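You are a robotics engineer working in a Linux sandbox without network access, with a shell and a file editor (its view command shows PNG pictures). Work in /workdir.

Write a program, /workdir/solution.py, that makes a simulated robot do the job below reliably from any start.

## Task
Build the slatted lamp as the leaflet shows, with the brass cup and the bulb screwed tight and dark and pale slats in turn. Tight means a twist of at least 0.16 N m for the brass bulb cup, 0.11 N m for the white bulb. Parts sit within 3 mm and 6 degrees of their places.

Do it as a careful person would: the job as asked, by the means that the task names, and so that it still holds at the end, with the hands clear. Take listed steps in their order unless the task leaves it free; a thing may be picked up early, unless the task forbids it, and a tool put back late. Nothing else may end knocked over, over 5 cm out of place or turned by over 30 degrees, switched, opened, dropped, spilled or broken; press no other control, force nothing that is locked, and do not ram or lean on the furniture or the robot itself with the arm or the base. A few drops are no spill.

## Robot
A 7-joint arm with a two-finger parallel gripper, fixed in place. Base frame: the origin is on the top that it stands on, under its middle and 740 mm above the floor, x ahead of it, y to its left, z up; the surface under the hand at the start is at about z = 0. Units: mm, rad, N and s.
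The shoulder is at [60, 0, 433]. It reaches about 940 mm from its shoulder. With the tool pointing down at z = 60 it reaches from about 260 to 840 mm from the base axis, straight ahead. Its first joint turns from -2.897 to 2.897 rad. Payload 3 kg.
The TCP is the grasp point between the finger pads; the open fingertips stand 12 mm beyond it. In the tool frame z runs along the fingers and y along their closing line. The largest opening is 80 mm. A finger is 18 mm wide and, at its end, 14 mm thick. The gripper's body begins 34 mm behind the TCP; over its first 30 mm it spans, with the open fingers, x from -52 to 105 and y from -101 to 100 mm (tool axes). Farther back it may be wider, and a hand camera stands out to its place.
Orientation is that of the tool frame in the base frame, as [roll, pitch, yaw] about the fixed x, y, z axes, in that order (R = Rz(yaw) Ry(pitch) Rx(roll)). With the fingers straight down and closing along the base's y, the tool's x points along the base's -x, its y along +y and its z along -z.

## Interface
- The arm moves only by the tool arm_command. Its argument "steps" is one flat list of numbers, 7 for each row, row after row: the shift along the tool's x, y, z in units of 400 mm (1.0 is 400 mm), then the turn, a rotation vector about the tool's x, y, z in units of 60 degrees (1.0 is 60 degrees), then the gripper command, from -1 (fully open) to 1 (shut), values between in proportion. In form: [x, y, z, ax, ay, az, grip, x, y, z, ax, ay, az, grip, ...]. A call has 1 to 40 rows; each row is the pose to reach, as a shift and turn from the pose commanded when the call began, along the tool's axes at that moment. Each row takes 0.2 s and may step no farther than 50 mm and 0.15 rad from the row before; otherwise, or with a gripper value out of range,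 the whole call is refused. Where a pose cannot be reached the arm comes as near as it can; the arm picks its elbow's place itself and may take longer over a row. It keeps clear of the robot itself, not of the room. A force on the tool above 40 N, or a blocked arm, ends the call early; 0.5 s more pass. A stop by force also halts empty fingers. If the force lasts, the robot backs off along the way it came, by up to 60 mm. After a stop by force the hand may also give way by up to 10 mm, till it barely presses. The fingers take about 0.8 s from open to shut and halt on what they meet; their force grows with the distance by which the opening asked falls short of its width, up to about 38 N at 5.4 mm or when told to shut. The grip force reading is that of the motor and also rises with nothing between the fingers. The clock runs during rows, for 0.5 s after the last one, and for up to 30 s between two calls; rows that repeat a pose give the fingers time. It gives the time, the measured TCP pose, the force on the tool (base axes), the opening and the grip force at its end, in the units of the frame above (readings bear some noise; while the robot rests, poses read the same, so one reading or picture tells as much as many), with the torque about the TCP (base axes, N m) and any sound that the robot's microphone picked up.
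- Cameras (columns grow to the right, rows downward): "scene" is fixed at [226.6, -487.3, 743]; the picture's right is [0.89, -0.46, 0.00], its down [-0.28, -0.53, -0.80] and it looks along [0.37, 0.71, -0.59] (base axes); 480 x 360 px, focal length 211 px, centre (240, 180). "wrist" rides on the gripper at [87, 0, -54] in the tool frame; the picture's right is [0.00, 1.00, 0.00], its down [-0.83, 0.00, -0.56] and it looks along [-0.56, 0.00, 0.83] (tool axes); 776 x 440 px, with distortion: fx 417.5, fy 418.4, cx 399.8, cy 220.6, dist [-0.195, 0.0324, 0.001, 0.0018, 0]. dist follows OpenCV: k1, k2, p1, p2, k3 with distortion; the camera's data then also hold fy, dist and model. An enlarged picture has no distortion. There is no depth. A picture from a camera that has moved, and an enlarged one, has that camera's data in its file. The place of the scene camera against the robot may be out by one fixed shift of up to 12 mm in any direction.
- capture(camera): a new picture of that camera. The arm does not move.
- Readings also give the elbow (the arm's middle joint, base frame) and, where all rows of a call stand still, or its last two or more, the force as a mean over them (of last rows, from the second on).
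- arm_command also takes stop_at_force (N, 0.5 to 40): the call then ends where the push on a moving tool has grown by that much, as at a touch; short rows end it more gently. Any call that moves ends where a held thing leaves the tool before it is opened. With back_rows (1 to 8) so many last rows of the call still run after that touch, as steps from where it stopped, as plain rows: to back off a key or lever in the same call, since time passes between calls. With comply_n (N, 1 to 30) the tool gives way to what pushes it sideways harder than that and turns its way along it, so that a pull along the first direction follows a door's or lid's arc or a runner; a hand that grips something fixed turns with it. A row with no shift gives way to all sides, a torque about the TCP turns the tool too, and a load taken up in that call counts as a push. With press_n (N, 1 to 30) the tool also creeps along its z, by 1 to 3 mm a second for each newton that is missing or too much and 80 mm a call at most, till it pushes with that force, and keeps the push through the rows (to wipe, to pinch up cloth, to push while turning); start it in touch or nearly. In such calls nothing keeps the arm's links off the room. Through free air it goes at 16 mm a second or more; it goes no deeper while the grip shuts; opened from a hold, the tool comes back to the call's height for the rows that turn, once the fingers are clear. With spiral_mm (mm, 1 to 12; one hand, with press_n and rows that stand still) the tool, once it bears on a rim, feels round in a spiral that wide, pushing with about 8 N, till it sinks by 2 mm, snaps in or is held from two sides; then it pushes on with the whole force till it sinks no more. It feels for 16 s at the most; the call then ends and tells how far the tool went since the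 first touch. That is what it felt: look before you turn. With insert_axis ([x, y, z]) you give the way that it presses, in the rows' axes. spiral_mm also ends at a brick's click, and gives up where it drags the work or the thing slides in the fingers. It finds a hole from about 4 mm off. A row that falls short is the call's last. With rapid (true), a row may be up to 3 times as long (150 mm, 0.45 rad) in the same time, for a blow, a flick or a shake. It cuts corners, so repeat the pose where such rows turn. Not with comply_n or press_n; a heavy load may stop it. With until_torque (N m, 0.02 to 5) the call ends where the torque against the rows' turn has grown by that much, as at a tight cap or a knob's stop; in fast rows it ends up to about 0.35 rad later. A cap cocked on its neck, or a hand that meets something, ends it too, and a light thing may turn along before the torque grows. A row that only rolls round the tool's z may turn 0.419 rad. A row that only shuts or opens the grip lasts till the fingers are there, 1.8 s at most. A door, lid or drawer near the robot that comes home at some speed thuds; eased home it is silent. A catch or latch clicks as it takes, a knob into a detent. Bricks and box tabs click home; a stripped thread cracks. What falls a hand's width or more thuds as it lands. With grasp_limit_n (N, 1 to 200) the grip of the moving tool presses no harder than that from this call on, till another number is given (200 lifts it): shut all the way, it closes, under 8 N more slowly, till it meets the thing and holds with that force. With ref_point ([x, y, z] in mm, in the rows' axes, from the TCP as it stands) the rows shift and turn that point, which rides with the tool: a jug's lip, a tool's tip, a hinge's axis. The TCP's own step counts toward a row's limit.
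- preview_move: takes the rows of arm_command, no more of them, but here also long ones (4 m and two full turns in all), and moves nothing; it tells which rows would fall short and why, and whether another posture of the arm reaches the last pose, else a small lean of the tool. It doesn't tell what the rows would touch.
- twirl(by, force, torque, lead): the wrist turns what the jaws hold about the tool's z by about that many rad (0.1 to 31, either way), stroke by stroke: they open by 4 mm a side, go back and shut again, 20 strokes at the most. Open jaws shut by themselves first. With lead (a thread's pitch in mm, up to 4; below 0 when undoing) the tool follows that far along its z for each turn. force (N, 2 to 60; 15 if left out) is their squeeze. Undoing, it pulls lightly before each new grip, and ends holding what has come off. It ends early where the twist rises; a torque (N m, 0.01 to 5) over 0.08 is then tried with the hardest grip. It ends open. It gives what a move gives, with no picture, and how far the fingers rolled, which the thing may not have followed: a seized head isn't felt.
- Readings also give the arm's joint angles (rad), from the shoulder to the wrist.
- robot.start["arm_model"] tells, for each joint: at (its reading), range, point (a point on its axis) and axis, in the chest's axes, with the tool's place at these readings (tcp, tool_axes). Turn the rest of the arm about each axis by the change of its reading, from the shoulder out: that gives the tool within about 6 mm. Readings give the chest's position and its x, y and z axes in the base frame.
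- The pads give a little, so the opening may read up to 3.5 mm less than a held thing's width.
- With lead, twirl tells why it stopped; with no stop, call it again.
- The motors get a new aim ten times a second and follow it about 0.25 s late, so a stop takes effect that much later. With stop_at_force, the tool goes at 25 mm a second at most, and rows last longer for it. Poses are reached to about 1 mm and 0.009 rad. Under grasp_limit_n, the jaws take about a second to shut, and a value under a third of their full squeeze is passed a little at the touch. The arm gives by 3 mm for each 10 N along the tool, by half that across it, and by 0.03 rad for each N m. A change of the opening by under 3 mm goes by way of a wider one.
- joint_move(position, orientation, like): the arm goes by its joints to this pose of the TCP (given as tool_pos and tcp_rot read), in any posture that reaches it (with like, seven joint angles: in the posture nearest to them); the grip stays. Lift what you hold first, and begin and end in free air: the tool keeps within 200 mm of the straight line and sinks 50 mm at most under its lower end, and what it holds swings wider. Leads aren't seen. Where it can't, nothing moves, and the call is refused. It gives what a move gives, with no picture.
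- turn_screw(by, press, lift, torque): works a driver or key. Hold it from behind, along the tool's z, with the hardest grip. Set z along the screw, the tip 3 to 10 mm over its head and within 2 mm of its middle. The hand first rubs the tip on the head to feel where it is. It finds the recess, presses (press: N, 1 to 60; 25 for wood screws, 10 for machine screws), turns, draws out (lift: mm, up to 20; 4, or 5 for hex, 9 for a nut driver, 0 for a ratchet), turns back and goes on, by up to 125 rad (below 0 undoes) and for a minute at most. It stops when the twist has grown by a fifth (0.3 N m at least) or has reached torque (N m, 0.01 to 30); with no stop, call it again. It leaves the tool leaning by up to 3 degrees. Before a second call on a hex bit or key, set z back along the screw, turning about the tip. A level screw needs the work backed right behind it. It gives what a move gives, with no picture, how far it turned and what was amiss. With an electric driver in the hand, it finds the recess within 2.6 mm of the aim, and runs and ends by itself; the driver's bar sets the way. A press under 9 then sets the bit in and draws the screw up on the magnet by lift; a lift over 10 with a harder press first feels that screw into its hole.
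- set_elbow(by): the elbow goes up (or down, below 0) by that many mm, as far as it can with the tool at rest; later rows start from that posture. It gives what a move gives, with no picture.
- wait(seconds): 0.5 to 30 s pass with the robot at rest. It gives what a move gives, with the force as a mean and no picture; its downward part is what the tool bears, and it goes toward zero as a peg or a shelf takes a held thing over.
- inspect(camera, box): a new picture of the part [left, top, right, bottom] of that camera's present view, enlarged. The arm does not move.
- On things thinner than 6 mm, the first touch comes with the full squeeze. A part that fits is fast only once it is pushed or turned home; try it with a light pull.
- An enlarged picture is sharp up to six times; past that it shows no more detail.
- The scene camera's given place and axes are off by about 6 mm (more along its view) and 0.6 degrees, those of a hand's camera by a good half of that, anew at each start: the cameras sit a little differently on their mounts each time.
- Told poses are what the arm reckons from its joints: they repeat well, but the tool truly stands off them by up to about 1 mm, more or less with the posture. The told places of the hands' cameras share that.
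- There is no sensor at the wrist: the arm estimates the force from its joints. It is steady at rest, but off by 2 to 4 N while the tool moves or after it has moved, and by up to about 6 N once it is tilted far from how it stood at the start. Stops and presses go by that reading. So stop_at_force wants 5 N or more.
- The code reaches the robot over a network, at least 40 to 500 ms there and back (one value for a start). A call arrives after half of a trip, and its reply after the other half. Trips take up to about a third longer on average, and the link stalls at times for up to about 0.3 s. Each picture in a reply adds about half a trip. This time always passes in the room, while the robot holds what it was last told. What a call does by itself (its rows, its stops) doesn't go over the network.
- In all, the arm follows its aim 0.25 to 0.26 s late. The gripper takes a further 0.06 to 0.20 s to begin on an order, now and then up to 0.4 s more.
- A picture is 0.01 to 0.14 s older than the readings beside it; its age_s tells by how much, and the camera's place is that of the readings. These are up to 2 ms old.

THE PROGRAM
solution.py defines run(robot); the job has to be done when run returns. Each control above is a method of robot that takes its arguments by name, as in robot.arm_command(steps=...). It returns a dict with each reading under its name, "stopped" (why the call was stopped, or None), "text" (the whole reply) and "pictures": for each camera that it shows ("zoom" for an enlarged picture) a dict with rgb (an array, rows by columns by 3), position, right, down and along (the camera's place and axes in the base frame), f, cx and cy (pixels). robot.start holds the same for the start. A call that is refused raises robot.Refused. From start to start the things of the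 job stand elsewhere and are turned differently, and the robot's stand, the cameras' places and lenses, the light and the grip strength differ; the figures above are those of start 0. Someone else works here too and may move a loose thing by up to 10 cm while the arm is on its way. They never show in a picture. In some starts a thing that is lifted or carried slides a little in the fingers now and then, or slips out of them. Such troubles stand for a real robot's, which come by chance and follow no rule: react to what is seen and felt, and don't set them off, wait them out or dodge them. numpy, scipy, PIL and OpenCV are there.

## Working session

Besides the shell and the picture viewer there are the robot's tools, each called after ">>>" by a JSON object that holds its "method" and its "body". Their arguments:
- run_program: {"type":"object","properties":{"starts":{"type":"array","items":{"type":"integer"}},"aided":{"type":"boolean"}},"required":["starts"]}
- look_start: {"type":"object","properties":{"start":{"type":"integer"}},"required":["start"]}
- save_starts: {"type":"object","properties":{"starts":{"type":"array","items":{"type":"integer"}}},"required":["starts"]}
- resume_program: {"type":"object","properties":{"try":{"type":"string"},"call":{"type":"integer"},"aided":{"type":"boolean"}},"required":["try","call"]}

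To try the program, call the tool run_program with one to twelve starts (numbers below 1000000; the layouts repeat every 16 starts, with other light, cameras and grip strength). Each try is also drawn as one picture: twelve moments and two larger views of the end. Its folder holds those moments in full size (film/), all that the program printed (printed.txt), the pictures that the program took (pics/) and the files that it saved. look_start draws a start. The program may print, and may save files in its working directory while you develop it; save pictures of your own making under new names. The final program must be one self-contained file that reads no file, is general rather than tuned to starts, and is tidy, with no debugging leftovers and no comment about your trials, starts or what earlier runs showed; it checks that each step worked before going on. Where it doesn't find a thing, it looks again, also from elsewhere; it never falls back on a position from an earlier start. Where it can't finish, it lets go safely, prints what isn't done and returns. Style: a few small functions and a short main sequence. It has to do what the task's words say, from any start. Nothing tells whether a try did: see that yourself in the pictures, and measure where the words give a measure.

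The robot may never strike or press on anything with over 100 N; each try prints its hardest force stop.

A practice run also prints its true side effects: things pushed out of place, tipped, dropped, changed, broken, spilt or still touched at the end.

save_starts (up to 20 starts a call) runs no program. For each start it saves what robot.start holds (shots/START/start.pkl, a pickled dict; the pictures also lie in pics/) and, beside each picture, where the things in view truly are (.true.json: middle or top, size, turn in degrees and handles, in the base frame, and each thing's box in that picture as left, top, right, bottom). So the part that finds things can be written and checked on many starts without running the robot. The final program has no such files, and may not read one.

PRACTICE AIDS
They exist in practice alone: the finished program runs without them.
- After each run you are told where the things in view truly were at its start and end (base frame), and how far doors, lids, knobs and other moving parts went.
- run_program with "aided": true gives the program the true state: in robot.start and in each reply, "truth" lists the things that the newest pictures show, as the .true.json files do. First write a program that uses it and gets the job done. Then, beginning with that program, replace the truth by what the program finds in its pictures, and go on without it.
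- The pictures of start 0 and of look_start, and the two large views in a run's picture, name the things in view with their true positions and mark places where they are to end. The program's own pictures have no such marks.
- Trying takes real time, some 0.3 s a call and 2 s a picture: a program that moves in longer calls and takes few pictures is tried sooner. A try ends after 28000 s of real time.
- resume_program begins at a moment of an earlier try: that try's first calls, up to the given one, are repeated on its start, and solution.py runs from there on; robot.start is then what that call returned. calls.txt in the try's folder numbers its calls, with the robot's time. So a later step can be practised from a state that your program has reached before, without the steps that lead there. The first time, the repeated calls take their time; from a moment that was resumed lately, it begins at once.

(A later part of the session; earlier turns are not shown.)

>>> {"method": "run_program", "body": {"starts": [33,42,44,41], "aided": true}}

```text
start 33: the program ran to its end; ended at 4 s after 4 calls; force stops 0; side effects: none; picture: runs/019_start33/film.png
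truly, at the start (base frame, mm): weighted lamp foot middle [47.0, 460.0, 94.0], turned -130.0 degrees; walnut cone middle [351.0, 304.0, 14.0], turned 2.0 degrees; maple ball middle [350.0, 525.0, 20.0], turned 139.0 degrees; red disc middle [86.0, 612.0, 8.0], turned 41.0 degrees; cherry spool middle [199.0, 798.0, 16.0], turned -10.0 degrees; slotted hub middle [80.0, 790.0, 12.0], turned 64.0 degrees; walnut slat middle [205.0, 310.0, 62.0], turned -90.0 degrees; maple slat middle [205.0, 190.0, 62.0], turned -90.0 degrees; walnut slat middle [275.0, 250.0, 62.0], turned -90.0 degrees; maple slat middle [205.0, 250.0, 62.0], turned -90.0 degrees; walnut slat middle [205.0, 130.0, 62.0], turned -90.0 degrees; maple slat middle [275.0, 310.0, 62.0], turned -90.0 degrees; walnut slat middle [275.0, 190.0, 62.0], turned -90.0 degrees; maple slat middle [275.0, 130.0, 62.0], turned -90.0 degrees; brass bulb cup middle [231.0, 514.0, 24.0], turned -48.0 degrees; white bulb middle [193.0, 444.0, 40.0], turned -16.0 degrees
truly, at the end (base frame, mm): weighted lamp foot middle [47.0, 460.0, 94.0], turned -130.0 degrees; walnut cone middle [351.0, 304.0, 14.0], turned 2.0 degrees; maple ball middle [350.0, 525.0, 20.0], turned 139.0 degrees; red disc middle [86.0, 612.0, 8.0], turned 41.0 degrees; cherry spool middle [199.0, 798.0, 16.0], turned -10.0 degrees; slotted hub middle [80.0, 790.0, 12.0], turned 64.0 degrees; walnut slat middle [205.0, 310.0, 62.0], turned -90.0 degrees; maple slat middle [205.0, 190.0, 62.0], turned -90.0 degrees; walnut slat middle [275.0, 250.0, 62.0], turned -90.0 degrees; maple slat middle [205.0, 250.0, 62.0], turned -90.0 degrees; walnut slat middle [205.0, 130.0, 62.0], turned -90.0 degrees; maple slat middle [275.0, 310.0, 62.0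], turned -90.0 degrees; walnut slat middle [275.0, 190.0, 62.0], turned -90.0 degrees; maple slat middle [275.0, 130.0, 62.0], turned -90.0 degrees; brass bulb cup middle [231.0, 514.0, 24.0], turned -48.0 degrees; white bulb middle [193.0, 444.0, 40.0], turned -16.0 degrees
escape False [0.346, -1.522, 1.248, 2.512, 1.278, 1.719, 0.946]
no survey way 0.7 0 [0.347, -1.522, 1.248, 2.512, 1.278, 1.719, 0.946]
         ~~~~^^^^^^^
  File "solution.py", line 616, in run
    job.survey()
    ~~~~~~~~~~^^
  File "solution.py", line 657, in survey
    truth = truth + snap(self, 'survey')
                    ~~~~^^^^^^^^^^^^^^^^
  File "solution.py", line 640, in snap
    LOG.append(dict(tag=tag, part=part and part.name, clock=r['clock'], tool=arm.tool, held=arm.held and arm.held.name, hold=arm.hold, width=r['width'],
                                                            ~^^^^^^^^^
KeyError: 'clock'

start 42: the program ran to its end; ended at 6 s after 4 calls; force stops 0; side effects: none; picture: runs/019_start42/film.png
truly, at the start (base frame, mm): weighted lamp foot middle [45.0, 369.0, 94.0], turned 129.0 degrees; walnut cone middle [117.0, 696.0, 14.0], turned 125.0 degrees; maple ball middle [324.0, 422.0, 20.0], turned -148.0 degrees; red disc middle [223.0, 405.0, 8.0], turned 174.0 degrees; cherry spool middle [187.0, 475.0, 16.0], turned 50.0 degrees; slotted hub middle [156.0, 818.0, 12.0], turned -172.0 degrees; walnut slat middle [205.0, 260.0, 62.0], turned -90.0 degrees; maple slat middle [205.0, 140.0, 62.0], turned -90.0 degrees; walnut slat middle [275.0, 200.0, 62.0], turned -90.0 degrees; maple slat middle [205.0, 200.0, 62.0], turned -90.0 degrees; walnut slat middle [205.0, 80.0, 62.0], turned -90.0 degrees; maple slat middle [275.0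, 260.0, 62.0], turned -90.0 degrees; walnut slat middle [275.0, 140.0, 62.0], turned -90.0 degrees; maple slat middle [275.0, 80.0, 62.0], turned -90.0 degrees; brass bulb cup middle [400.0, 412.0, 24.0], turned -99.0 degrees; white bulb middle [69.0, 550.0, 40.0], turned -116.0 degrees
truly, at the end (base frame, mm): weighted lamp foot middle [45.0, 369.0, 94.0], turned 129.0 degrees; walnut cone middle [117.0, 696.0, 14.0], turned 125.0 degrees; maple ball middle [324.0, 422.0, 20.0], turned -148.0 degrees; red disc middle [223.0, 405.0, 8.0], turned 174.0 degrees; cherry spool middle [187.0, 475.0, 16.0], turned 50.0 degrees; slotted hub middle [156.0, 818.0, 12.0], turned -172.0 degrees; walnut slat middle [205.0, 260.0, 62.0], turned -90.0 degrees; maple slat middle [205.0, 140.0, 62.0], turned -90.0 degrees; walnut slat middle [275.0, 200.0, 62.0], turned -90.0 degrees; maple slat middle [205.0, 200.0, 62.0], turned -90.0 degrees; walnut slat middle [205.0, 80.0, 62.0], turned -90.0 degrees; maple slat middle [275.0, 260.0, 62.0], turned -90.0 degrees; walnut slat middle [275.0, 140.0, 62.0], turned -90.0 degrees; maple slat middle [275.0, 80.0, 62.0], turned -90.0 degrees; brass bulb cup middle [400.0, 412.0, 24.0], turned -99.0 degrees; white bulb middle [69.0, 550.0, 40.0], turned -116.0 degrees
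escape True [2.098, 0.326, -0.293, 1.861, 0.115, 0.974, 1.751]
         ~~~~^^^^^^^
  File "solution.py", line 616, in run
    job.survey()
    ~~~~~~~~~~^^
  File "solution.py", line 657, in survey
    truth = truth + snap(self, 'survey')
                    ~~~~^^^^^^^^^^^^^^^^
  File "solution.py", line 640, in snap
    LOG.append(dict(tag=tag, part=part and part.name, clock=r['clock'], tool=arm.tool, held=arm.held and arm.held.name, hold=arm.hold, width=r['width'],
                                                            ~^^^^^^^^^
KeyError: 'clock'

start 44: the program ran to its end; ended at 4 s after 3 calls; force stops 0; side effects: none; picture: runs/019_start44/film.png
truly, at the start (base frame, mm): weighted lamp foot middle [571.0, 189.0, 94.0], turned 0.0 degrees; walnut cone middle [367.0, 141.0, 14.0], turned -125.0 degrees; maple ball middle [439.0, 255.0, 20.0], turned -156.0 degrees; red disc middle [526.0, 334.0, 8.0], turned -1.0 degrees; cherry spool middle [301.0, 338.0, 16.0], turned 97.0 degrees; slotted hub middle [234.0, 84.0, 12.0], turned -64.0 degrees; walnut slat middle [690.0, 255.0, 62.0], turned 0.0 degrees; maple slat middle [810.0, 255.0, 62.0], turned 0.0 degrees; walnut slat middle [750.0, 325.0, 62.0], turned 0.0 degrees; maple slat middle [750.0, 255.0, 62.0], turned 0.0 degrees; walnut slat middle [870.0, 255.0, 62.0], turned 0.0 degrees; maple slat middle [690.0, 325.0, 62.0], turned 0.0 degrees; walnut slat middle [810.0, 325.0, 62.0], turned 0.0 degrees; maple slat middle [870.0, 325.0, 62.0], turned 0.0 degrees; brass bulb cup middle [632.0, 65.0, 24.0], turned 83.0 degrees; white bulb middle [426.0, 359.0, 40.0], turned -109.0 degrees
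truly, at the end (base frame, mm): weighted lamp foot middle [571.0, 189.0, 94.0], turned 0.0 degrees; walnut cone middle [367.0, 141.0, 14.0], turned -125.0 degrees; maple ball middle [439.0, 255.0, 20.0], turned -156.0 degrees; red disc middle [526.0, 334.0, 8.0], turned -1.0 degrees; cherry spool middle [301.0, 338.0, 16.0], turned 97.0 degrees; slotted hub middle [234.0, 84.0, 12.0], turned -64.0 degrees; walnut slat middle [690.0, 255.0, 62.0], turned 0.0 degrees; maple slat middle [810.0, 255.0, 62.0], turned 0.0 degrees; walnut slat middle [750.0, 325.0, 62.0], turned 0.0 degrees; maple slat middle [750.0, 255.0, 62.0], turned 0.0 degrees; walnut slat middle [870.0, 255.0, 62.0], turned 0.0 degrees; maple slat middle [690.0, 325.0, 62.0], turned 0.0 degrees; walnut slat middle [810.0, 325.0, 62.0], turned 0.0 degrees; maple slat middle [870.0, 325.0, 62.0], turned 0.0 degrees; brass bulb cup middle [632.0, 65.0, 24.0], turned 83.0 degrees; white bulb middle [426.0, 359.0, 40.0], turned -109.0 degrees
         ~~~~^^^^^^^
  File "solution.py", line 616, in run
    job.survey()
    ~~~~~~~~~~^^
  File "solution.py", line 657, in survey
    truth = truth + snap(self, 'survey')
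                    ~~~~^^^^^^^^^^^^^^^^
  File "solution.py", line 640, in snap
    LOG.append(dict(tag=tag, part=part and part.name, clock=r['clock'], tool=arm.tool, held=arm.held and arm.held.name, hold=arm.hold, width=r['width'],
                                                            ~^^^^^^^^^
KeyError: 'clock'

start 41: the program ran to its end; ended at 4 s after 3 calls; force stops 0; side effects: none; picture: runs/019_start41/film.png
truly, at the start (base frame, mm): weighted lamp foot middle [492.0, 471.0, 94.0], turned 176.0 degrees; walnut cone middle [388.0, 65.0, 14.0], turned -121.0 degrees; maple ball middle [119.0, 287.0, 20.0], turned -67.0 degrees; red disc middle [497.0, 124.0, 8.0], turned 175.0 degrees; cherry spool middle [158.0, 66.0, 16.0], turned 3.0 degrees; slotted hub middle [-7.0, 283.0, 12.0], turned 108.0 degrees; walnut slat middle [540.0, 305.0, 62.0], turned 0.0 degrees; maple slat middle [660.0, 305.0, 62.0], turned 0.0 degrees; walnut slat middle [600.0, 375.0, 62.0], turned 0.0 degrees; maple slat middle [600.0, 305.0, 62.0], turned 0.0 degrees; walnut slat middle [720.0, 305.0, 62.0], turned 0.0 degrees; maple slat middle [540.0, 375.0, 62.0], turned 0.0 degrees; walnut slat middle [660.0, 375.0, 62.0], turned 0.0 degrees; maple slat middle [720.0, 375.0, 62.0], turned 0.0 degrees; brass bulb cup middle [346.0, 191.0, 24.0], turned 23.0 degrees; white bulb middle [376.0, 318.0, 40.0], turned 29.0 degrees
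truly, at the end (base frame, mm): weighted lamp foot middle [492.0, 471.0, 94.0], turned 176.0 degrees; walnut cone middle [388.0, 65.0, 14.0], turned -121.0 degrees; maple ball middle [119.0, 287.0, 20.0], turned -67.0 degrees; red disc middle [497.0, 124.0, 8.0], turned 175.0 degrees; cherry spool middle [158.0, 66.0, 16.0], turned 3.0 degrees; slotted hub middle [-7.0, 283.0, 12.0], turned 108.0 degrees; walnut slat middle [540.0, 305.0, 62.0], turned 0.0 degrees; maple slat middle [660.0, 305.0, 62.0], turned 0.0 degrees; walnut slat middle [600.0, 375.0, 62.0], turned 0.0 degrees; maple slat middle [600.0, 305.0, 62.0], turned 0.0 degrees; walnut slat middle [720.0, 305.0, 62.0], turned 0.0 degrees; maple slat middle [540.0, 375.0, 62.0], turned 0.0 degrees; walnut slat middle [660.0, 375.0, 62.0], turned 0.0 degrees; maple slat middle [720.0, 375.0, 62.0], turned 0.0 degrees; brass bulb cup middle [346.0, 191.0, 24.0], turned 23.0 degrees; white bulb middle [376.0, 318.0, 40.0], turned 29.0 degrees
         ~~~~^^^^^^^
  File "solution.py", line 616, in run
    job.survey()
    ~~~~~~~~~~^^
  File "solution.py", line 657, in survey
    truth = truth + snap(self, 'survey')
                    ~~~~^^^^^^^^^^^^^^^^
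  File "solution.py", line 640, in snap
    LOG.append(dict(tag=tag, part=part and part.name, clock=r['clock'], tool=arm.tool, held=arm.held and arm.held.name, hold=arm.hold, width=r['width'],
                                                            ~^^^^^^^^^
KeyError: 'clock'
```

```bash
cd /workdir && ls && wc -l src/* dev/* && cat src/a_model.py
```

```text
dev
pics
runs
shots
solution.py
src
start0
    215 src/a_model.py
    111 src/c_arm.py
    299 src/d_job.py
  10635 dev/a.png
    120 dev/aid.py
   5384 dev/b.png
     42 dev/base.py
     50 dev/fake.py
     29 dev/kin.py
      3 dev/leaf.py
   7264 dev/s.png
     13 dev/sheet.py
     19 dev/t.py
     44 dev/util.py
  10793 dev/w.png
  35021 total
"""Builds the slatted lamp: beads and hub on the rod, cup and bulb screwed tight, slats in turn.

Lengths are in mm, angles in rad, poses are 4 x 4 matrices in the base frame.
"""
import cv2
import numpy as np
from numpy.linalg import inv, norm
from scipy.spatial.transform import Rotation

# ---------------------------------------------------------------- geometry

UP = np.array([0., 0, 1])
DOWN = np.diag([-1., 1, -1, 1])


def shift(x=0, y=0, z=0):
    """Translations; the arguments may be arrays."""
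    offset = np.stack(np.broadcast_arrays(x, y, z), -1)
    pose = np.tile(np.eye(4), offset.shape[:-1] + (1, 1))
    pose[..., :3, 3] = offset
    return pose


def turn(x=0, y=0, z=0):
    """Rotations by a rotation vector; the arguments may be arrays."""
    vector = np.stack(np.broadcast_arrays(x, y, z), -1).astype(float)
    pose = np.tile(np.eye(4), vector.shape[:-1] + (1, 1))
    pose[..., :3, :3] = Rotation.from_rotvec(vector.reshape(-1, 3)).as_matrix().reshape(vector.shape + (3,))
    return pose


def rotvec(pose):
    return Rotation.from_matrix(pose[..., :3, :3]).as_rotvec()


def apply(pose, points):
    return points @ np.swapaxes(pose[..., :3, :3], -1, -2) + pose[..., None, :3, 3]


def tilt(tool):
    """The angle between the fingers and straight down."""
    return np.arccos(np.clip(-tool[..., 2, 2], -1, 1))


# ---------------------------------------------------------------- the parts and the bench

# Turned parts as convex pieces, each a list of (height, radius).
PROFILES = {
    'foot': [[(0, 66), (3, 70), (19, 70), (28, 62)], [(28, 36), (30, 36), (34, 33)], [(34, 5), (188, 5)]],
    'cone': [[(0, 26.5), (1.5, 28), (9, 28), (26, 16.5), (27, 15)]],
    'ball': [[(0, 12), (6, 20), (15.5, 24.5), (24.5, 24.5), (34, 20), (40, 12)]],
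    'disc': [[(0, 22), (3, 25), (13, 25), (16, 22)]],
    'spool': [[(0, 18), (2, 20), (10, 20), (16, 13)], [(16, 13), (22, 20), (30, 20), (32, 18)]],
    'hub': [[(0, 60), (12, 60)], [(12, 16), (24, 16)]],
    'cup': [[(0, 15), (47, 15)]],
    'bulb': [[(0, 4), (5, 6.5), (23.5, 6.9)], [(24, 10.5), (37, 13)],
             [(37, 13), (45, 19), (57.5, 22.3), (68, 19.5), (76, 11), (80, 0)]],
}
# A slat likewise, with (height, half width, half thickness).
SLAT = [[(0, 10, 3), (12, 10, 3)], [(12, 15, 4), (40, 15, 4), (70, 15, 4), (104, 15, 4)],
        [(104, 15, 4), (111, 11, 4)], [(111, 11, 4), (115, 5, 4)]]
# Where each part can be held: its width there, and the heights over its lower end, the best first.
HOLDS = {'foot': (10, 168), 'cone': (56, 12), 'ball': (49, 20, 29), 'disc': (50, 12, 18), 'spool': (40, 18, 34),
         'hub': (32, 24), 'cup': (30, 34, 44, 53), 'bulb': (44, 60), 'slat': (8, 103)}
# The height of each part's lower end in the finished lamp, in the leaflet's order.
SEATS = {'cone': 34, 'ball': 61, 'disc': 101, 'spool': 117, 'hub': 149, 'cup': 173, 'bulb': 197, 'slat': 149}
HUB_SLOTS = turn(z=np.arange(8) * np.pi / 4) @ shift(48) @ turn(z=np.pi / 2)
RACK_SLOTS = shift(np.tile([-90, -30, 30, 90], 2), np.repeat([-35, 35], 4), 5)


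def ring(z, radius, count=48):
    angle = np.arange(count) * 2 * np.pi / count
    return np.column_stack([radius * np.cos(angle), radius * np.sin(angle), np.full(count, z)])


def oblong(z, x, y):
    return np.array([(x, y, z), (-x, y, z), (-x, -y, z), (x, -y, z)], float)


class Part:
    """A part of the lamp, with its pose as last seen."""

    def __init__(self, kind, name=None):
        self.kind, self.name = kind, name or kind
        self.pose, self.mounted = None, False
        self.width, *self.holds = HOLDS[kind]
        section, profile = (oblong, SLAT) if kind == 'slat' else (ring, PROFILES[kind])
        self.pieces = [np.vstack([section(*level) for level in piece]) for piece in profile]
        self.points = np.vstack(self.pieces)
        self.height = self.points[:, 2].max()

    def solids(self):
        boxes = [(piece.min(0), piece.max(0)) for piece in self.pieces]
        if self.kind == 'slat':
            return [(self.pose, low, high, 0) for low, high in boxes]
        return [(self.pose, low * UP, high * UP, high[0]) for low, high in boxes]


# A solid is (frame, low corner, high corner, radius by which it is widened in the frame's x and y).
ROBOT_SOLIDS = [
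    (shift(), (-205, -130, 60), (140, 210, 100), 0),      # the stand's plate
    (shift(-175, 172), (0, 0, 0), (0, 0, 1500), 35),      # its post
    (shift(), (0, 0, 100), (60, 0, 230), 80),             # the arm's foot
    (shift(60), (0, 0, 100), (0, 0, 480), 70),            # its first link
]


def bench_solids(rack, leaflet):
    """What stands on the bench besides the parts. The block and the wall are fixed to it like the rack."""
    return [
        (rack, (-130, -60, 0), (130, 60, 16), 0),
        (rack @ shift(-420, 45), (-26, -26, 0), (26, 26, 38), 0),
        (leaflet @ turn(x=-0.5), (-450, 0, 0), (0, 170, 325), 0),
        (rack, (-1500, 335, 0), (1500, 1000, 800), 0),
    ]


def distance(points, solids):
    """From each point to the nearest solid; zero inside."""
    nearest = np.full(points.shape[:-1], 1e3)
    for frame, low, high, radius in solids:
        local = (points - frame[:3, 3]) @ frame[:3, :3]
        out = np.maximum(np.maximum(low - local, local - high), 0)
        side = np.maximum(np.hypot(out[..., 0], out[..., 1]) - radius, 0)
        nearest = np.minimum(nearest, np.hypot(side, out[..., 2]))
    return nearest


# ---------------------------------------------------------------- the arm and the hand

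def spheres(low, high, radius):
    """Rows of (x, y, z, radius) that fill a box."""
    axes = [np.linspace(a + radius, b - radius, int(np.ceil((b - a - 2 * radius) / (1.3 * radius))) + 1)
            for a, b in zip(low, high)]
    return np.stack(np.meshgrid(*axes, [radius]), -1).reshape(-1, 4)


HAND = np.vstack([
    spheres((-23, -103, -116), (23, 103, -35), 12),       # body
    spheres((-54, -22, -87), (-31, 22, -47), 8),          # connector
    spheres((74, -17, -89), (113, 17, -51), 12),          # camera
    spheres((25, -8, -108), (85, 8, -78), 8),             # its stalk
    spheres((-46, -94, -162), (46, 106, -105), 26),       # flange
    spheres((-52, -52, -295), (52, 52, -140), 50),        # last link
])


def fingers(opening):
    finger = np.vstack([spheres((-10, 0, -11), (10, 14, 12), 5), spheres((-10, 8, -24), (10, 21, -9), 6.5),
                        spheres((-11, 13, -38), (11, 26, -19), 6.5)])
    finger[:, 1] += opening / 2
    return np.vstack([finger, finger * [1, -1, 1, 1]])


def to_polar(tool):
    """A tool pose as azimuth, reach, height, lean (two angles) and roll, all as seen from the shoulder."""
    x, y, z = tool[:3, 3] - [60, 0, 0]
    azimuth = np.arctan2(y, x)
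    frame = turn(z=-azimuth) @ tool @ DOWN
    lean = np.cross(UP, frame[:3, 2]) / np.sinc(tilt(tool) / np.pi)
    roll = rotvec(turn(*-lean) @ frame)[2]
    return np.array([azimuth, np.hypot(x, y), z, lean[0], lean[1], (roll + 2.35) % (2 * np.pi) - 2.35])


def from_polar(azimuth, reach, z, side=0, inward=0, roll=0):
    return shift(60) @ turn(z=azimuth) @ shift(reach, 0, z) @ turn(side, inward) @ turn(z=roll) @ DOWN


def route(waypoints, step=42):
    """Poses at most one row apart that swing round the shoulder through the waypoints."""
    polar = [to_polar(pose) for pose in waypoints]
    poses = []
    for a, b in zip(polar, polar[1:]):
        fine = from_polar(*np.linspace(a, b, 21).T)
        moves = inv(fine[:-1]) @ fine[1:]
        rows = 20 * max(norm(moves[:, :3, 3], axis=1).max() / step, norm(rotvec(moves), axis=1).max() / (step / 330))
        poses += list(from_polar(*np.linspace(a, b, int(rows) + 2)[1:].T))
    return np.array(poses)


class Chain:
    """The arm's kinematics, from the model that the robot gives."""

    def __init__(self, start):
        model, chest = start['arm_model'], np.array(start['chest position'])
        self.rest, self.axes = np.array(model['at']), np.array(model['axis'])
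        self.low, self.high = np.array(model['range']).T
        self.points = model['point'] + chest
        self.tool = shift(*model['tcp'] + chest)
        self.tool[:3, :3] = np.transpose(model['tool_axes'])

    def forward(self, angles):
        frame, points, axes = np.tile(np.eye(4), (len(angles), 1, 1)), [], []
        for point, axis, change in zip(self.points, self.axes, (angles - self.rest).T):
            points.append(frame[:, :3, :3] @ point + frame[:, :3, 3])
            axes.append(frame[:, :3, :3] @ axis)
            frame = frame @ shift(*point) @ turn(*np.outer(axis, change)) @ shift(*-point)
        return frame @ self.tool, np.stack(points, 1), np.stack(axes, 1)

    def solve(self, tools):
        """Joint angles with the elbow up, the joints' places, and whether each pose is reached."""
        angles = np.array([(p[0], .3, 0, 2.1, 0, .7, -p[5]) for p in map(to_polar, tools)])
        # The elbow joint may pass its limit a little: there the robot swings its elbow aside instead.
        low, high = self.low + [.1, .1, .1, .42, .1, .06, .1], self.high + [-.1, -.1, -.1, .075, -.1, -.1, -.1]
        for step in range(40):
            angles = np.clip(angles, low, high)
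            now, points, axes = self.forward(angles)
            error = np.hstack([(tools - now)[:, :3, 3] / 300, rotvec(tools @ inv(now))])[..., None]
            jacobian = np.dstack([np.cross(axes, now[:, None, :3, 3] - points) / 300, axes]).transpose(0, 2, 1)
            inverse = jacobian.transpose(0, 2, 1) @ inv(jacobian @ jacobian.transpose(0, 2, 1) + 1e-3 * np.eye(6))
            upright = (angles * [0, 0, -.2, 0, 0, 0, 0])[..., None] * (step < 30)
            change = (inverse @ (error - jacobian @ upright) + upright)[..., 0]
            angles = angles + change / np.maximum(1, np.abs(change).max(1, keepdims=True) / .4)
        return angles, points, norm(error[..., 0], axis=1) < .003
```

```bash
cd /workdir && cat src/c_arm.py
```

```text
# ---------------------------------------------------------------- moving

class Mishap(Exception):
    """A step did not work out."""


def climb(tool, height):
    """Waypoints straight up from tool to that height, leaning where the arm is folded or stretched too far."""
    azimuth, reach, z, side, inward, roll = to_polar(tool)
    if height < z + 25:
        return [tool]
    if reach < 335:
        inward = max(inward, min((335 - reach) / 250, .7))
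    if reach > 765:
        inward = min(inward, (765 - reach) / 210)
    return [from_polar(azimuth, reach, level, side, inward, roll) for level in (z + 25, height)]


class Arm:
    """Moves the hand among known solids."""

    def __init__(self, robot):
        self.robot, self.reply, self.chain = robot, robot.start, Chain(robot.start)
        self.opening = robot.start['width']   # as asked for; zero while gripping
        self.held, self.hold = None, None     # the part in the hand, and its pose in the tool frame

    @property
    def tool(self):
        pose = shift(*self.reply['tool_pos'])
        pose[:3, :3] = Rotation.from_euler('xyz', self.reply['tcp_rot']).as_matrix()
        return pose

    def rows(self, poses):
        moves = inv(self.tool) @ poses
        grip = np.full(len(moves), np.clip(1 - self.opening / 40, -1, 1))
        return np.column_stack([moves[:, :3, 3] / 400, rotvec(moves) / (np.pi / 3), grip]).ravel().tolist()

    def command(self, poses, **options):
        self.reply = self.robot.arm_command(steps=self.rows(poses), **options)
        if self.held:
            self.held.pose = self.tool @ self.hold
            if self.reply['width'] < self.held_width - 4.5:
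                part, self.held = self.held, None
                raise Mishap(f'the {part.name} has left the fingers')

    def move(self, *waypoints, **options):
        """Goes through the waypoints; tells whether it got to the last one without a stop."""
        poses = route([self.tool, *waypoints])
        for start in range(0, len(poses), 20):
            self.command(poses[start:start + 20], **options)
            if self.reply['stopped'] or 'out of reach' in self.reply['text']:
                return False
        return True

    def grip(self, opening):
        self.opening = opening
        self.command(self.tool[None])
        return self.reply['width']

    def reaches(self, waypoints):
        steps = self.rows(route([self.tool, *waypoints], step=130)[:40])
        return 'short' not in self.robot.preview_move(steps=steps)['text']

    def costs(self, tools, opening, solids, spared=(), load=None):
        """How awkward each tool pose is; infinite where it is out of reach or touches something.

        The fingers and the load's points (in the tool frame) may touch the spared solids and the table.
        """
        angles, joints, reached = self.chain.solve(tools)
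        forearm = joints[:, 4, None] + np.linspace(0, .6, 4)[:, None] * (joints[:, 3] - joints[:, 4])[:, None]
        body, tips = apply(tools, HAND[:, :3]), fingers(opening)
        gaps = [distance(forearm, solids) - 72, body[..., 2] - HAND[:, 3],
                distance(body, [*solids, *spared]) - HAND[:, 3], distance(apply(tools, tips[:, :3]), solids) - tips[:, 3]]
        if load is not None:
            gaps.append(distance(apply(tools, load), solids))
        gap = np.hstack(gaps).min(1)
        strain = 30 * np.maximum(angles[:, 3] - 2.9, 0) + 8 * np.maximum(.8 - angles[:, 3], 0)
        strain += np.maximum(np.abs(angles[:, 6] + .6) - 1.5, 0) + np.abs(angles[:, 4])
        return np.where(reached & (gap > 2), strain + (np.maximum(25 - gap, 0) / 8) ** 2, np.inf)

    def way(self, goal, solids, lowest=0):
        """Waypoints up, across at no less than the lowest height, and down to goal; None if all are blocked."""
        start, ways = self.tool, []
        for rise in (0, 50, 110, 180, 280):
            height = max(start[2, 3], goal[2, 3], lowest) + rise
            up, down = climb(start, height), climb(goal, height)[::-1]
            middle = (to_polar(up[-1]) + to_polar(down[0])) / 2
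            ways.append([*up, *down, goal])
            ways.append([*up, from_polar(middle[0], 420, height, roll=middle[5]), *down, goal])
        routes = [route([start, *way], step=25) for way in ways]
        load = apply(self.hold, self.held.points) if self.held else None
        costs = self.costs(np.concatenate(routes), self.reply['width'], solids, load=load) + .3
        totals = [part.sum() for part in np.split(costs, np.cumsum([len(poses) for poses in routes])[:-1])]
        return ways[np.argmin(totals)] if np.isfinite(min(totals)) else None

    def travel(self, goal, solids, lowest=0, then=()):
        """Goes to goal through free air, if there is a way and the poses after it are in reach too."""
        self.raise_elbow()
        way = self.way(goal, solids, lowest)
        if way is None or not self.reaches([*way, *then]):
            return False
        if not self.move(*way):
            raise Mishap('the arm was stopped on its way')
        return True

    def raise_elbow(self):
        angles, joints, reached = self.chain.solve(self.tool[None])
        sag = joints[0, 3, 2] - self.reply['elbow'][2]
        if reached[0] and angles[0, 3] < 2.95 and sag > 15:
            self.reply = self.robot.set_elbow(by=float(sag))
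```

```bash
cd /workdir && cat src/d_job.py
```

```text
# ---------------------------------------------------------------- the job

LEANS = np.radians([0, 8, -8, 16, -16, 24, -24, 32, -32, 40, -40, 48, -48])
ROUND = turn(z=np.arange(24) * np.pi / 12)
HOVER = 45


class Job:
    """The workplace as last seen, and the steps of the work."""

    def __init__(self, robot):
        self.robot, self.arm, self.rack = robot, Arm(robot), None
        self.part = {kind: Part(kind) for kind in PROFILES}
        self.foot, self.slats = self.part['foot'], []
        self.foot.mounted, self.foot.seat = True, shift()

    @property
    def parts(self):
        return [part for part in [*self.part.values(), *self.slats] if part.pose is not None]

    def core(self):
        """The lamp so far, without its slats."""
        return [part for part in self.part.values() if part.mounted]

    def solids(self, *but):
        parts = [part for part in self.parts if part not in but and part is not self.arm.held]
        fixed = ROBOT_SOLIDS + (bench_solids(self.rack, self.leaflet) if self.rack is not None else [])
        return fixed + [solid for part in parts for solid in part.solids()]

    def set_lamp(self, pose):
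        for part in self.parts:
            if part.mounted:
                part.pose = pose @ part.seat

    # ---- where a part can be held, and where it can go

    def grasps(self, part):
        """Tool poses that hold part, the poses to come from, the widths held and the costs, best first."""
        upright = part.pose[2, 2] > .9
        sides = ROUND[::6] if part.kind == 'slat' else ROUND
        closing = (part.pose @ sides)[:, :3, 1]
        widths = np.where(np.arange(len(sides)) % 2 & (part.kind == 'slat'), 30, part.width)
        level = np.abs(closing[:, 2]) < .14
        side, leans, holds = (grid.ravel() for grid in np.meshgrid(np.flatnonzero(level), LEANS, part.holds))
        yaws, widths = np.arctan2(-closing[side, 0], closing[side, 1]), widths[side]
        x, y, z = (part.pose @ shift(z=holds - 2 * (widths != part.width)))[:, :3, 3].T
        floor = 13.5 if part.kind == 'hub' and upright else 1.5
        z = np.maximum(z, floor + 12 * np.cos(leans) + 9 * np.abs(np.sin(leans)))
        tools = shift(x, y, z) @ turn(z=yaws) @ turn(y=leans) @ DOWN
        hovers = shift(z=HOVER) @ tools if part.kind in ('slat', 'foot') else tools @ shift(z=-HOVER)
        costs = 8 * np.abs(leans) + 3 * (widths != part.width) + (holds - part.holds[0]) / 5
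        for width in set(widths):
            some = widths == width
            costs[some] += self.reach_costs(tools[some], hovers[some], width + 10, [part])
        order = np.argsort(costs)[:np.isfinite(costs).sum()]
        return tools[order], hovers[order], widths[order], costs[order]

    def reach_costs(self, tools, hovers, opening, touched):
        """The cost of each short move from a hover to a tool pose, where the fingers may touch those parts."""
        spared = [solid for part in touched if part is not self.arm.held for solid in part.solids()]
        costs = self.arm.costs(np.concatenate([tools, hovers]), opening, self.solids(*touched), spared)
        return costs.reshape(2, -1).mean(0)

    def seats(self, part):
        """The poses at which part is let go on the lamp, and how far above them it clears the lamp's top."""
        if part.kind == 'slat':
            hub = self.part['hub']
            slots = hub.pose @ HUB_SLOTS[int('maple' in part.name)::2]
            return self.vacant(slots), 20
        height = {'cup': 178, 'bulb': 205}.get(part.kind, max(SEATS[part.kind], 160 - part.holds[0]))
        top = max(other.pose[2, 3] + other.height for other in self.core())
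        return shift(*self.foot.pose[:2, 3], height) @ ROUND, top + 12 - height

    def vacant(self, slots):
        """Both ways round for each slot that holds no slat."""
        taken = np.array([slat.pose[:3, 3] for slat in self.slats if slat is not self.arm.held])
        slots = slots[norm(slots[:, None, :3, 3] - taken, axis=2).min(1) > 15]
        return np.concatenate([slots, slots @ turn(z=np.pi)])

    def place_costs(self, part, goals, rise, holds, widths):
        """For each hold (row) and goal (column), the cost of putting part there."""
        tools = (goals[None] @ inv(holds)[:, None]).reshape(-1, 4, 4)
        widths, costs = np.repeat(widths, len(goals)), np.zeros(len(tools))
        pose, part.pose = part.pose, None
        for width in set(widths):
            some = widths == width
            costs[some] = self.reach_costs(tools[some], shift(z=rise) @ tools[some], width + 8,
                                           [other for other in self.core() if other is not part])
        part.pose = pose
        return (costs + 3 * tilt(tools)).reshape(len(holds), -1)

    def options(self, part, goals, rise):
        """The grasps (cost, tool, hover, width) with which part can be put at one of the goals, best first."""
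        tools, hovers, widths, costs = (values[:12] for values in self.grasps(part))
        if not len(tools) or not len(goals):
            return []
        costs = costs + self.place_costs(part, goals, rise, inv(tools) @ part.pose, widths).min(1)
        return [(costs[i], tools[i], hovers[i], widths[i]) for i in np.argsort(costs) if np.isfinite(costs[i])]

    def resting_places(self, part):
        """Poses to put part down at, from which it can be taken to the lamp."""
        pose, places = part.pose, []
        for place in self.vacant(self.rack @ RACK_SLOTS):
            part.pose = place
            options = self.options(part, *self.seats(part))
            if options:
                places.append((options[0][0], place))
        part.pose = pose
        return np.array([place for cost, place in places if cost < min(cost for cost, _ in places) + 5])

    # ---- picking and placing

    def pick(self, part, goals, rise):
        """Takes part with a grasp that suits one of the goals; False if there is none."""
        arm = self.arm
        for _, tool, hover, width in self.options(part, goals, rise):
            arm.grip(width + 10)
            if arm.travel(hover, self.solids(), lowest=hover[2, 3] + 40, then=[tool, hover, *climb(hover, 240)]):
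                break
        else:
            return False
        before = part.pose
        self.look_at(part)
        change = shift(*(part.pose - before)[:3, 3])
        if norm(change[:3, 3]) > 8:
            raise Mishap(f'the {part.name} has moved')
        tool, hover = change @ tool, change @ hover
        arm.move(hover)
        if not arm.move(tool, stop_at_force=10):
            arm.move(hover)
            raise Mishap(f'the fingers met something on the way to the {part.name}')
        if not -4 < arm.grip(0) - width < 2:
            arm.grip(width + 10)
            arm.move(hover)
            raise Mishap(f'the fingers did not close on the {part.name}')
        arm.held, arm.hold, arm.held_width = part, inv(arm.tool) @ part.pose, arm.reply['width']
        arm.move(shift(z=8) @ arm.tool, hover)
        self.look_in_hand()
        return True

    def bring(self, goals, rise, lowest=0):
        """Carries the held part to a pose that far above the handiest goal; returns that goal's index."""
        arm = self.arm
        costs = self.place_costs(arm.held, goals, rise, arm.hold[None], [arm.held_width])[0]
        tools = goals @ inv(arm.hold)
        costs = costs + .4 * np.abs([to_polar(tool)[5] - to_polar(arm.tool)[5] for tool in tools])
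        for index in np.argsort(costs)[:min(6, np.isfinite(costs).sum())]:
            above = shift(z=rise) @ tools[index]
            if arm.travel(above, self.solids(), lowest + tools[index, 2, 3] - goals[index, 2, 3], [tools[index]]):
                return index
        raise Mishap(f'there is no way to bring the {arm.held.name} to its place')

    def align(self, goal):
        """Moves the held part to goal, and trims the error that the first move leaves."""
        arm = self.arm
        for _ in range(3):
            arm.move(goal @ inv(arm.hold))
            if norm((arm.held.pose - goal)[:2, 3]) < .5:
                break

    def lower(self, goal):
        """Lowers the held part to goal, feeling for the hole if it lands on the rim."""
        arm = self.arm
        for attempt in range(3):
            arm.move(shift(z=goal[2, 3] - 1 - arm.held.pose[2, 3]) @ arm.tool, stop_at_force=10)
            print('   lower', attempt, round(arm.held.pose[2, 3] - goal[2, 3], 1), arm.reply['wrist_force'])  # DEV
            if arm.held.pose[2, 3] < goal[2, 3] + 2:
                return
            if attempt == 1:
                arm.command(arm.tool[None], press_n=12, spiral_mm=4, insert_axis=(-arm.tool[2, :3]).tolist())
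        arm.move(shift(z=25) @ arm.tool)
        raise Mishap(f'the {arm.held.name} does not go in')

    def release(self):
        arm = self.arm
        arm.held = None
        arm.grip(arm.held_width + 9)

    def put_down(self, places):
        arm = self.arm
        place = places[self.bring(places, 20)]
        self.look_in_hand()
        self.align(shift(z=18) @ place)
        self.lower(place)
        part = arm.held
        self.release()
        arm.move(shift(z=HOVER) @ arm.tool)
        part.pose = place
        self.set_lamp(self.foot.pose)
        self.look_at(part)

    # ---- the steps

    def fetch(self, parts):
        """Takes the handiest of the parts so that it can go on the lamp, by way of a resting place if need be."""
        best = [min([option[0] for option in self.options(part, *self.seats(part))] + [1e3]) for part in parts]
        for part in (parts[i] for i in np.argsort(best) if best[i] < 1e3):
            if self.pick(part, *self.seats(part)):
                return
        for part in parts:
            places = self.resting_places(part)
            if self.pick(part, places, 20):
                self.put_down(places)
                if self.pick(part, *self.seats(part)):
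                    return
        raise Mishap(f'the {parts[0].name} is out of reach')

    def insert(self):
        """Puts the held part on the lamp and lets go."""
        arm, part = self.arm, self.arm.held
        goals, rise = self.seats(part)
        top = max(other.pose[2, 3] + other.height for other in self.parts if other.mounted) + 12
        index = self.bring(goals, max(rise, top - goals[0, 2, 3]), top)
        self.look_at_lamp()
        self.look_in_hand()
        goal = self.seats(part)[0][index]
        self.align(shift(z=rise - 4) @ goal)
        if part.kind == 'slat':
            self.look_at_lamp()
            self.look_in_hand()
            goal = self.seats(part)[0][index]
            self.align(shift(z=rise - 4) @ goal)
        self.lower(goal)
        self.release()
        part.mounted, part.seat = True, inv(self.foot.pose) @ shift(z=SEATS[part.kind] - goal[2, 3]) @ goal
        part.pose = self.foot.pose @ part.seat
        return part

    def screw(self, part, torque, pitch):
        """Turns part home with the tool upright on the lamp's axis."""
        arm = self.arm
        azimuth, reach = to_polar(self.foot.pose @ DOWN)[:2]
        height = {'cup': 178, 'bulb': 205}[part.kind] + part.holds[0]
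        if tilt(arm.tool) > .05:
            arm.move(shift(z=HOVER) @ arm.tool, from_polar(azimuth, reach, height + HOVER, roll=.6))
        arm.move(from_polar(azimuth, reach, height, roll=.6), stop_at_force=10)
        for _ in range(3):
            arm.reply = self.robot.twirl(by=25, force=20, torque=torque, lead=pitch)
            arm.opening = arm.reply['width']
            print('   twirl', arm.reply['stopped'], arm.reply.get('fingers rolled'), arm.reply.get('heard'), arm.reply['tool_pos'])  # DEV
            if 'twist' in (arm.reply['stopped'] or ''):
                return
        raise Mishap(f'the {part.name} does not come tight')

    def mount(self, parts):
        """Puts one of the parts in its place on the lamp, and checks that it sits there."""
        for _ in range(6):
            try:
                if not self.arm.held:
                    self.fetch([part for part in parts if not part.mounted])
                part = self.insert()
                if part.kind in ('cup', 'bulb'):
                    self.screw(part, *{'cup': (.25, 1.5), 'bulb': (.17, 2.8)}[part.kind])
                self.arm.move(shift(z=HOVER) @ self.arm.tool)
                self.check_seat(part)
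                return
            except Mishap as mishap:
                print(mishap)
                self.recover()
        raise Mishap(f'the {parts[0].name} could not be put in its place')

    def lamp_fits(self, site):
        """Whether the hand has room all round a lamp at site, and at the rack beside it."""
        solids = self.solids(self.foot)
        around = np.concatenate([site @ shift(z=z) @ ROUND[::3] @ DOWN for z in (210, 260, 400)])
        fine = np.isfinite(self.arm.costs(around, 50, solids)).reshape(3, -1)
        lamp = [(site, (0, 0, 0), (0, 0, 280), 65)]
        picks = self.rack @ RACK_SLOTS[:, None] @ shift(z=103) @ ROUND[::12] @ DOWN
        gaps = (distance(apply(picks, HAND[:, :3]), lamp) - HAND[:, 3]).min(2)
        return fine.sum(1).min() >= 7 and gaps.max(1).min() > 8 and 335 < norm(site[:2, 3] - [60, 0]) < 720

    def make_room(self):
        """Moves the foot to the nearest free place if the lamp can't be built where it stands."""
        if self.lamp_fits(self.foot.pose):
            return
        u, v = np.meshgrid(np.arange(-780, 300, 20), np.arange(-400, 200, 20))
        spots = (self.rack @ shift(u.ravel(), v.ravel()))[:, :3, 3]
        room = np.minimum(distance(spots + 10 * UP, self.solids(self.foot)), distance(spots + 80 * UP, ROBOT_SOLIDS) - 80)
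        spots = spots[room > 140]
        spots = spots[np.argsort(norm(spots - self.foot.pose[:3, 3], axis=1) )]
        site = next((shift(*spot) for spot in spots if self.lamp_fits(shift(*spot))), None)
        if site is None or not self.pick(self.foot, site @ ROUND, 20):
            raise Mishap('there is no room to build the lamp')
        self.put_down(site @ ROUND)


def run(robot):
    job = Job(robot)
    try:
        job.survey()
        job.make_room()
        for kind in ('cone', 'ball', 'disc', 'spool', 'hub', 'cup', 'bulb'):
            job.mount([job.part[kind]])
        for wood in ('walnut', 'maple'):
            for _ in range(4):
                job.mount([slat for slat in job.slats if wood in slat.name])
    except (Mishap, robot.Refused) as mishap:
        print('Not finished:', mishap)
    job.finish()
```

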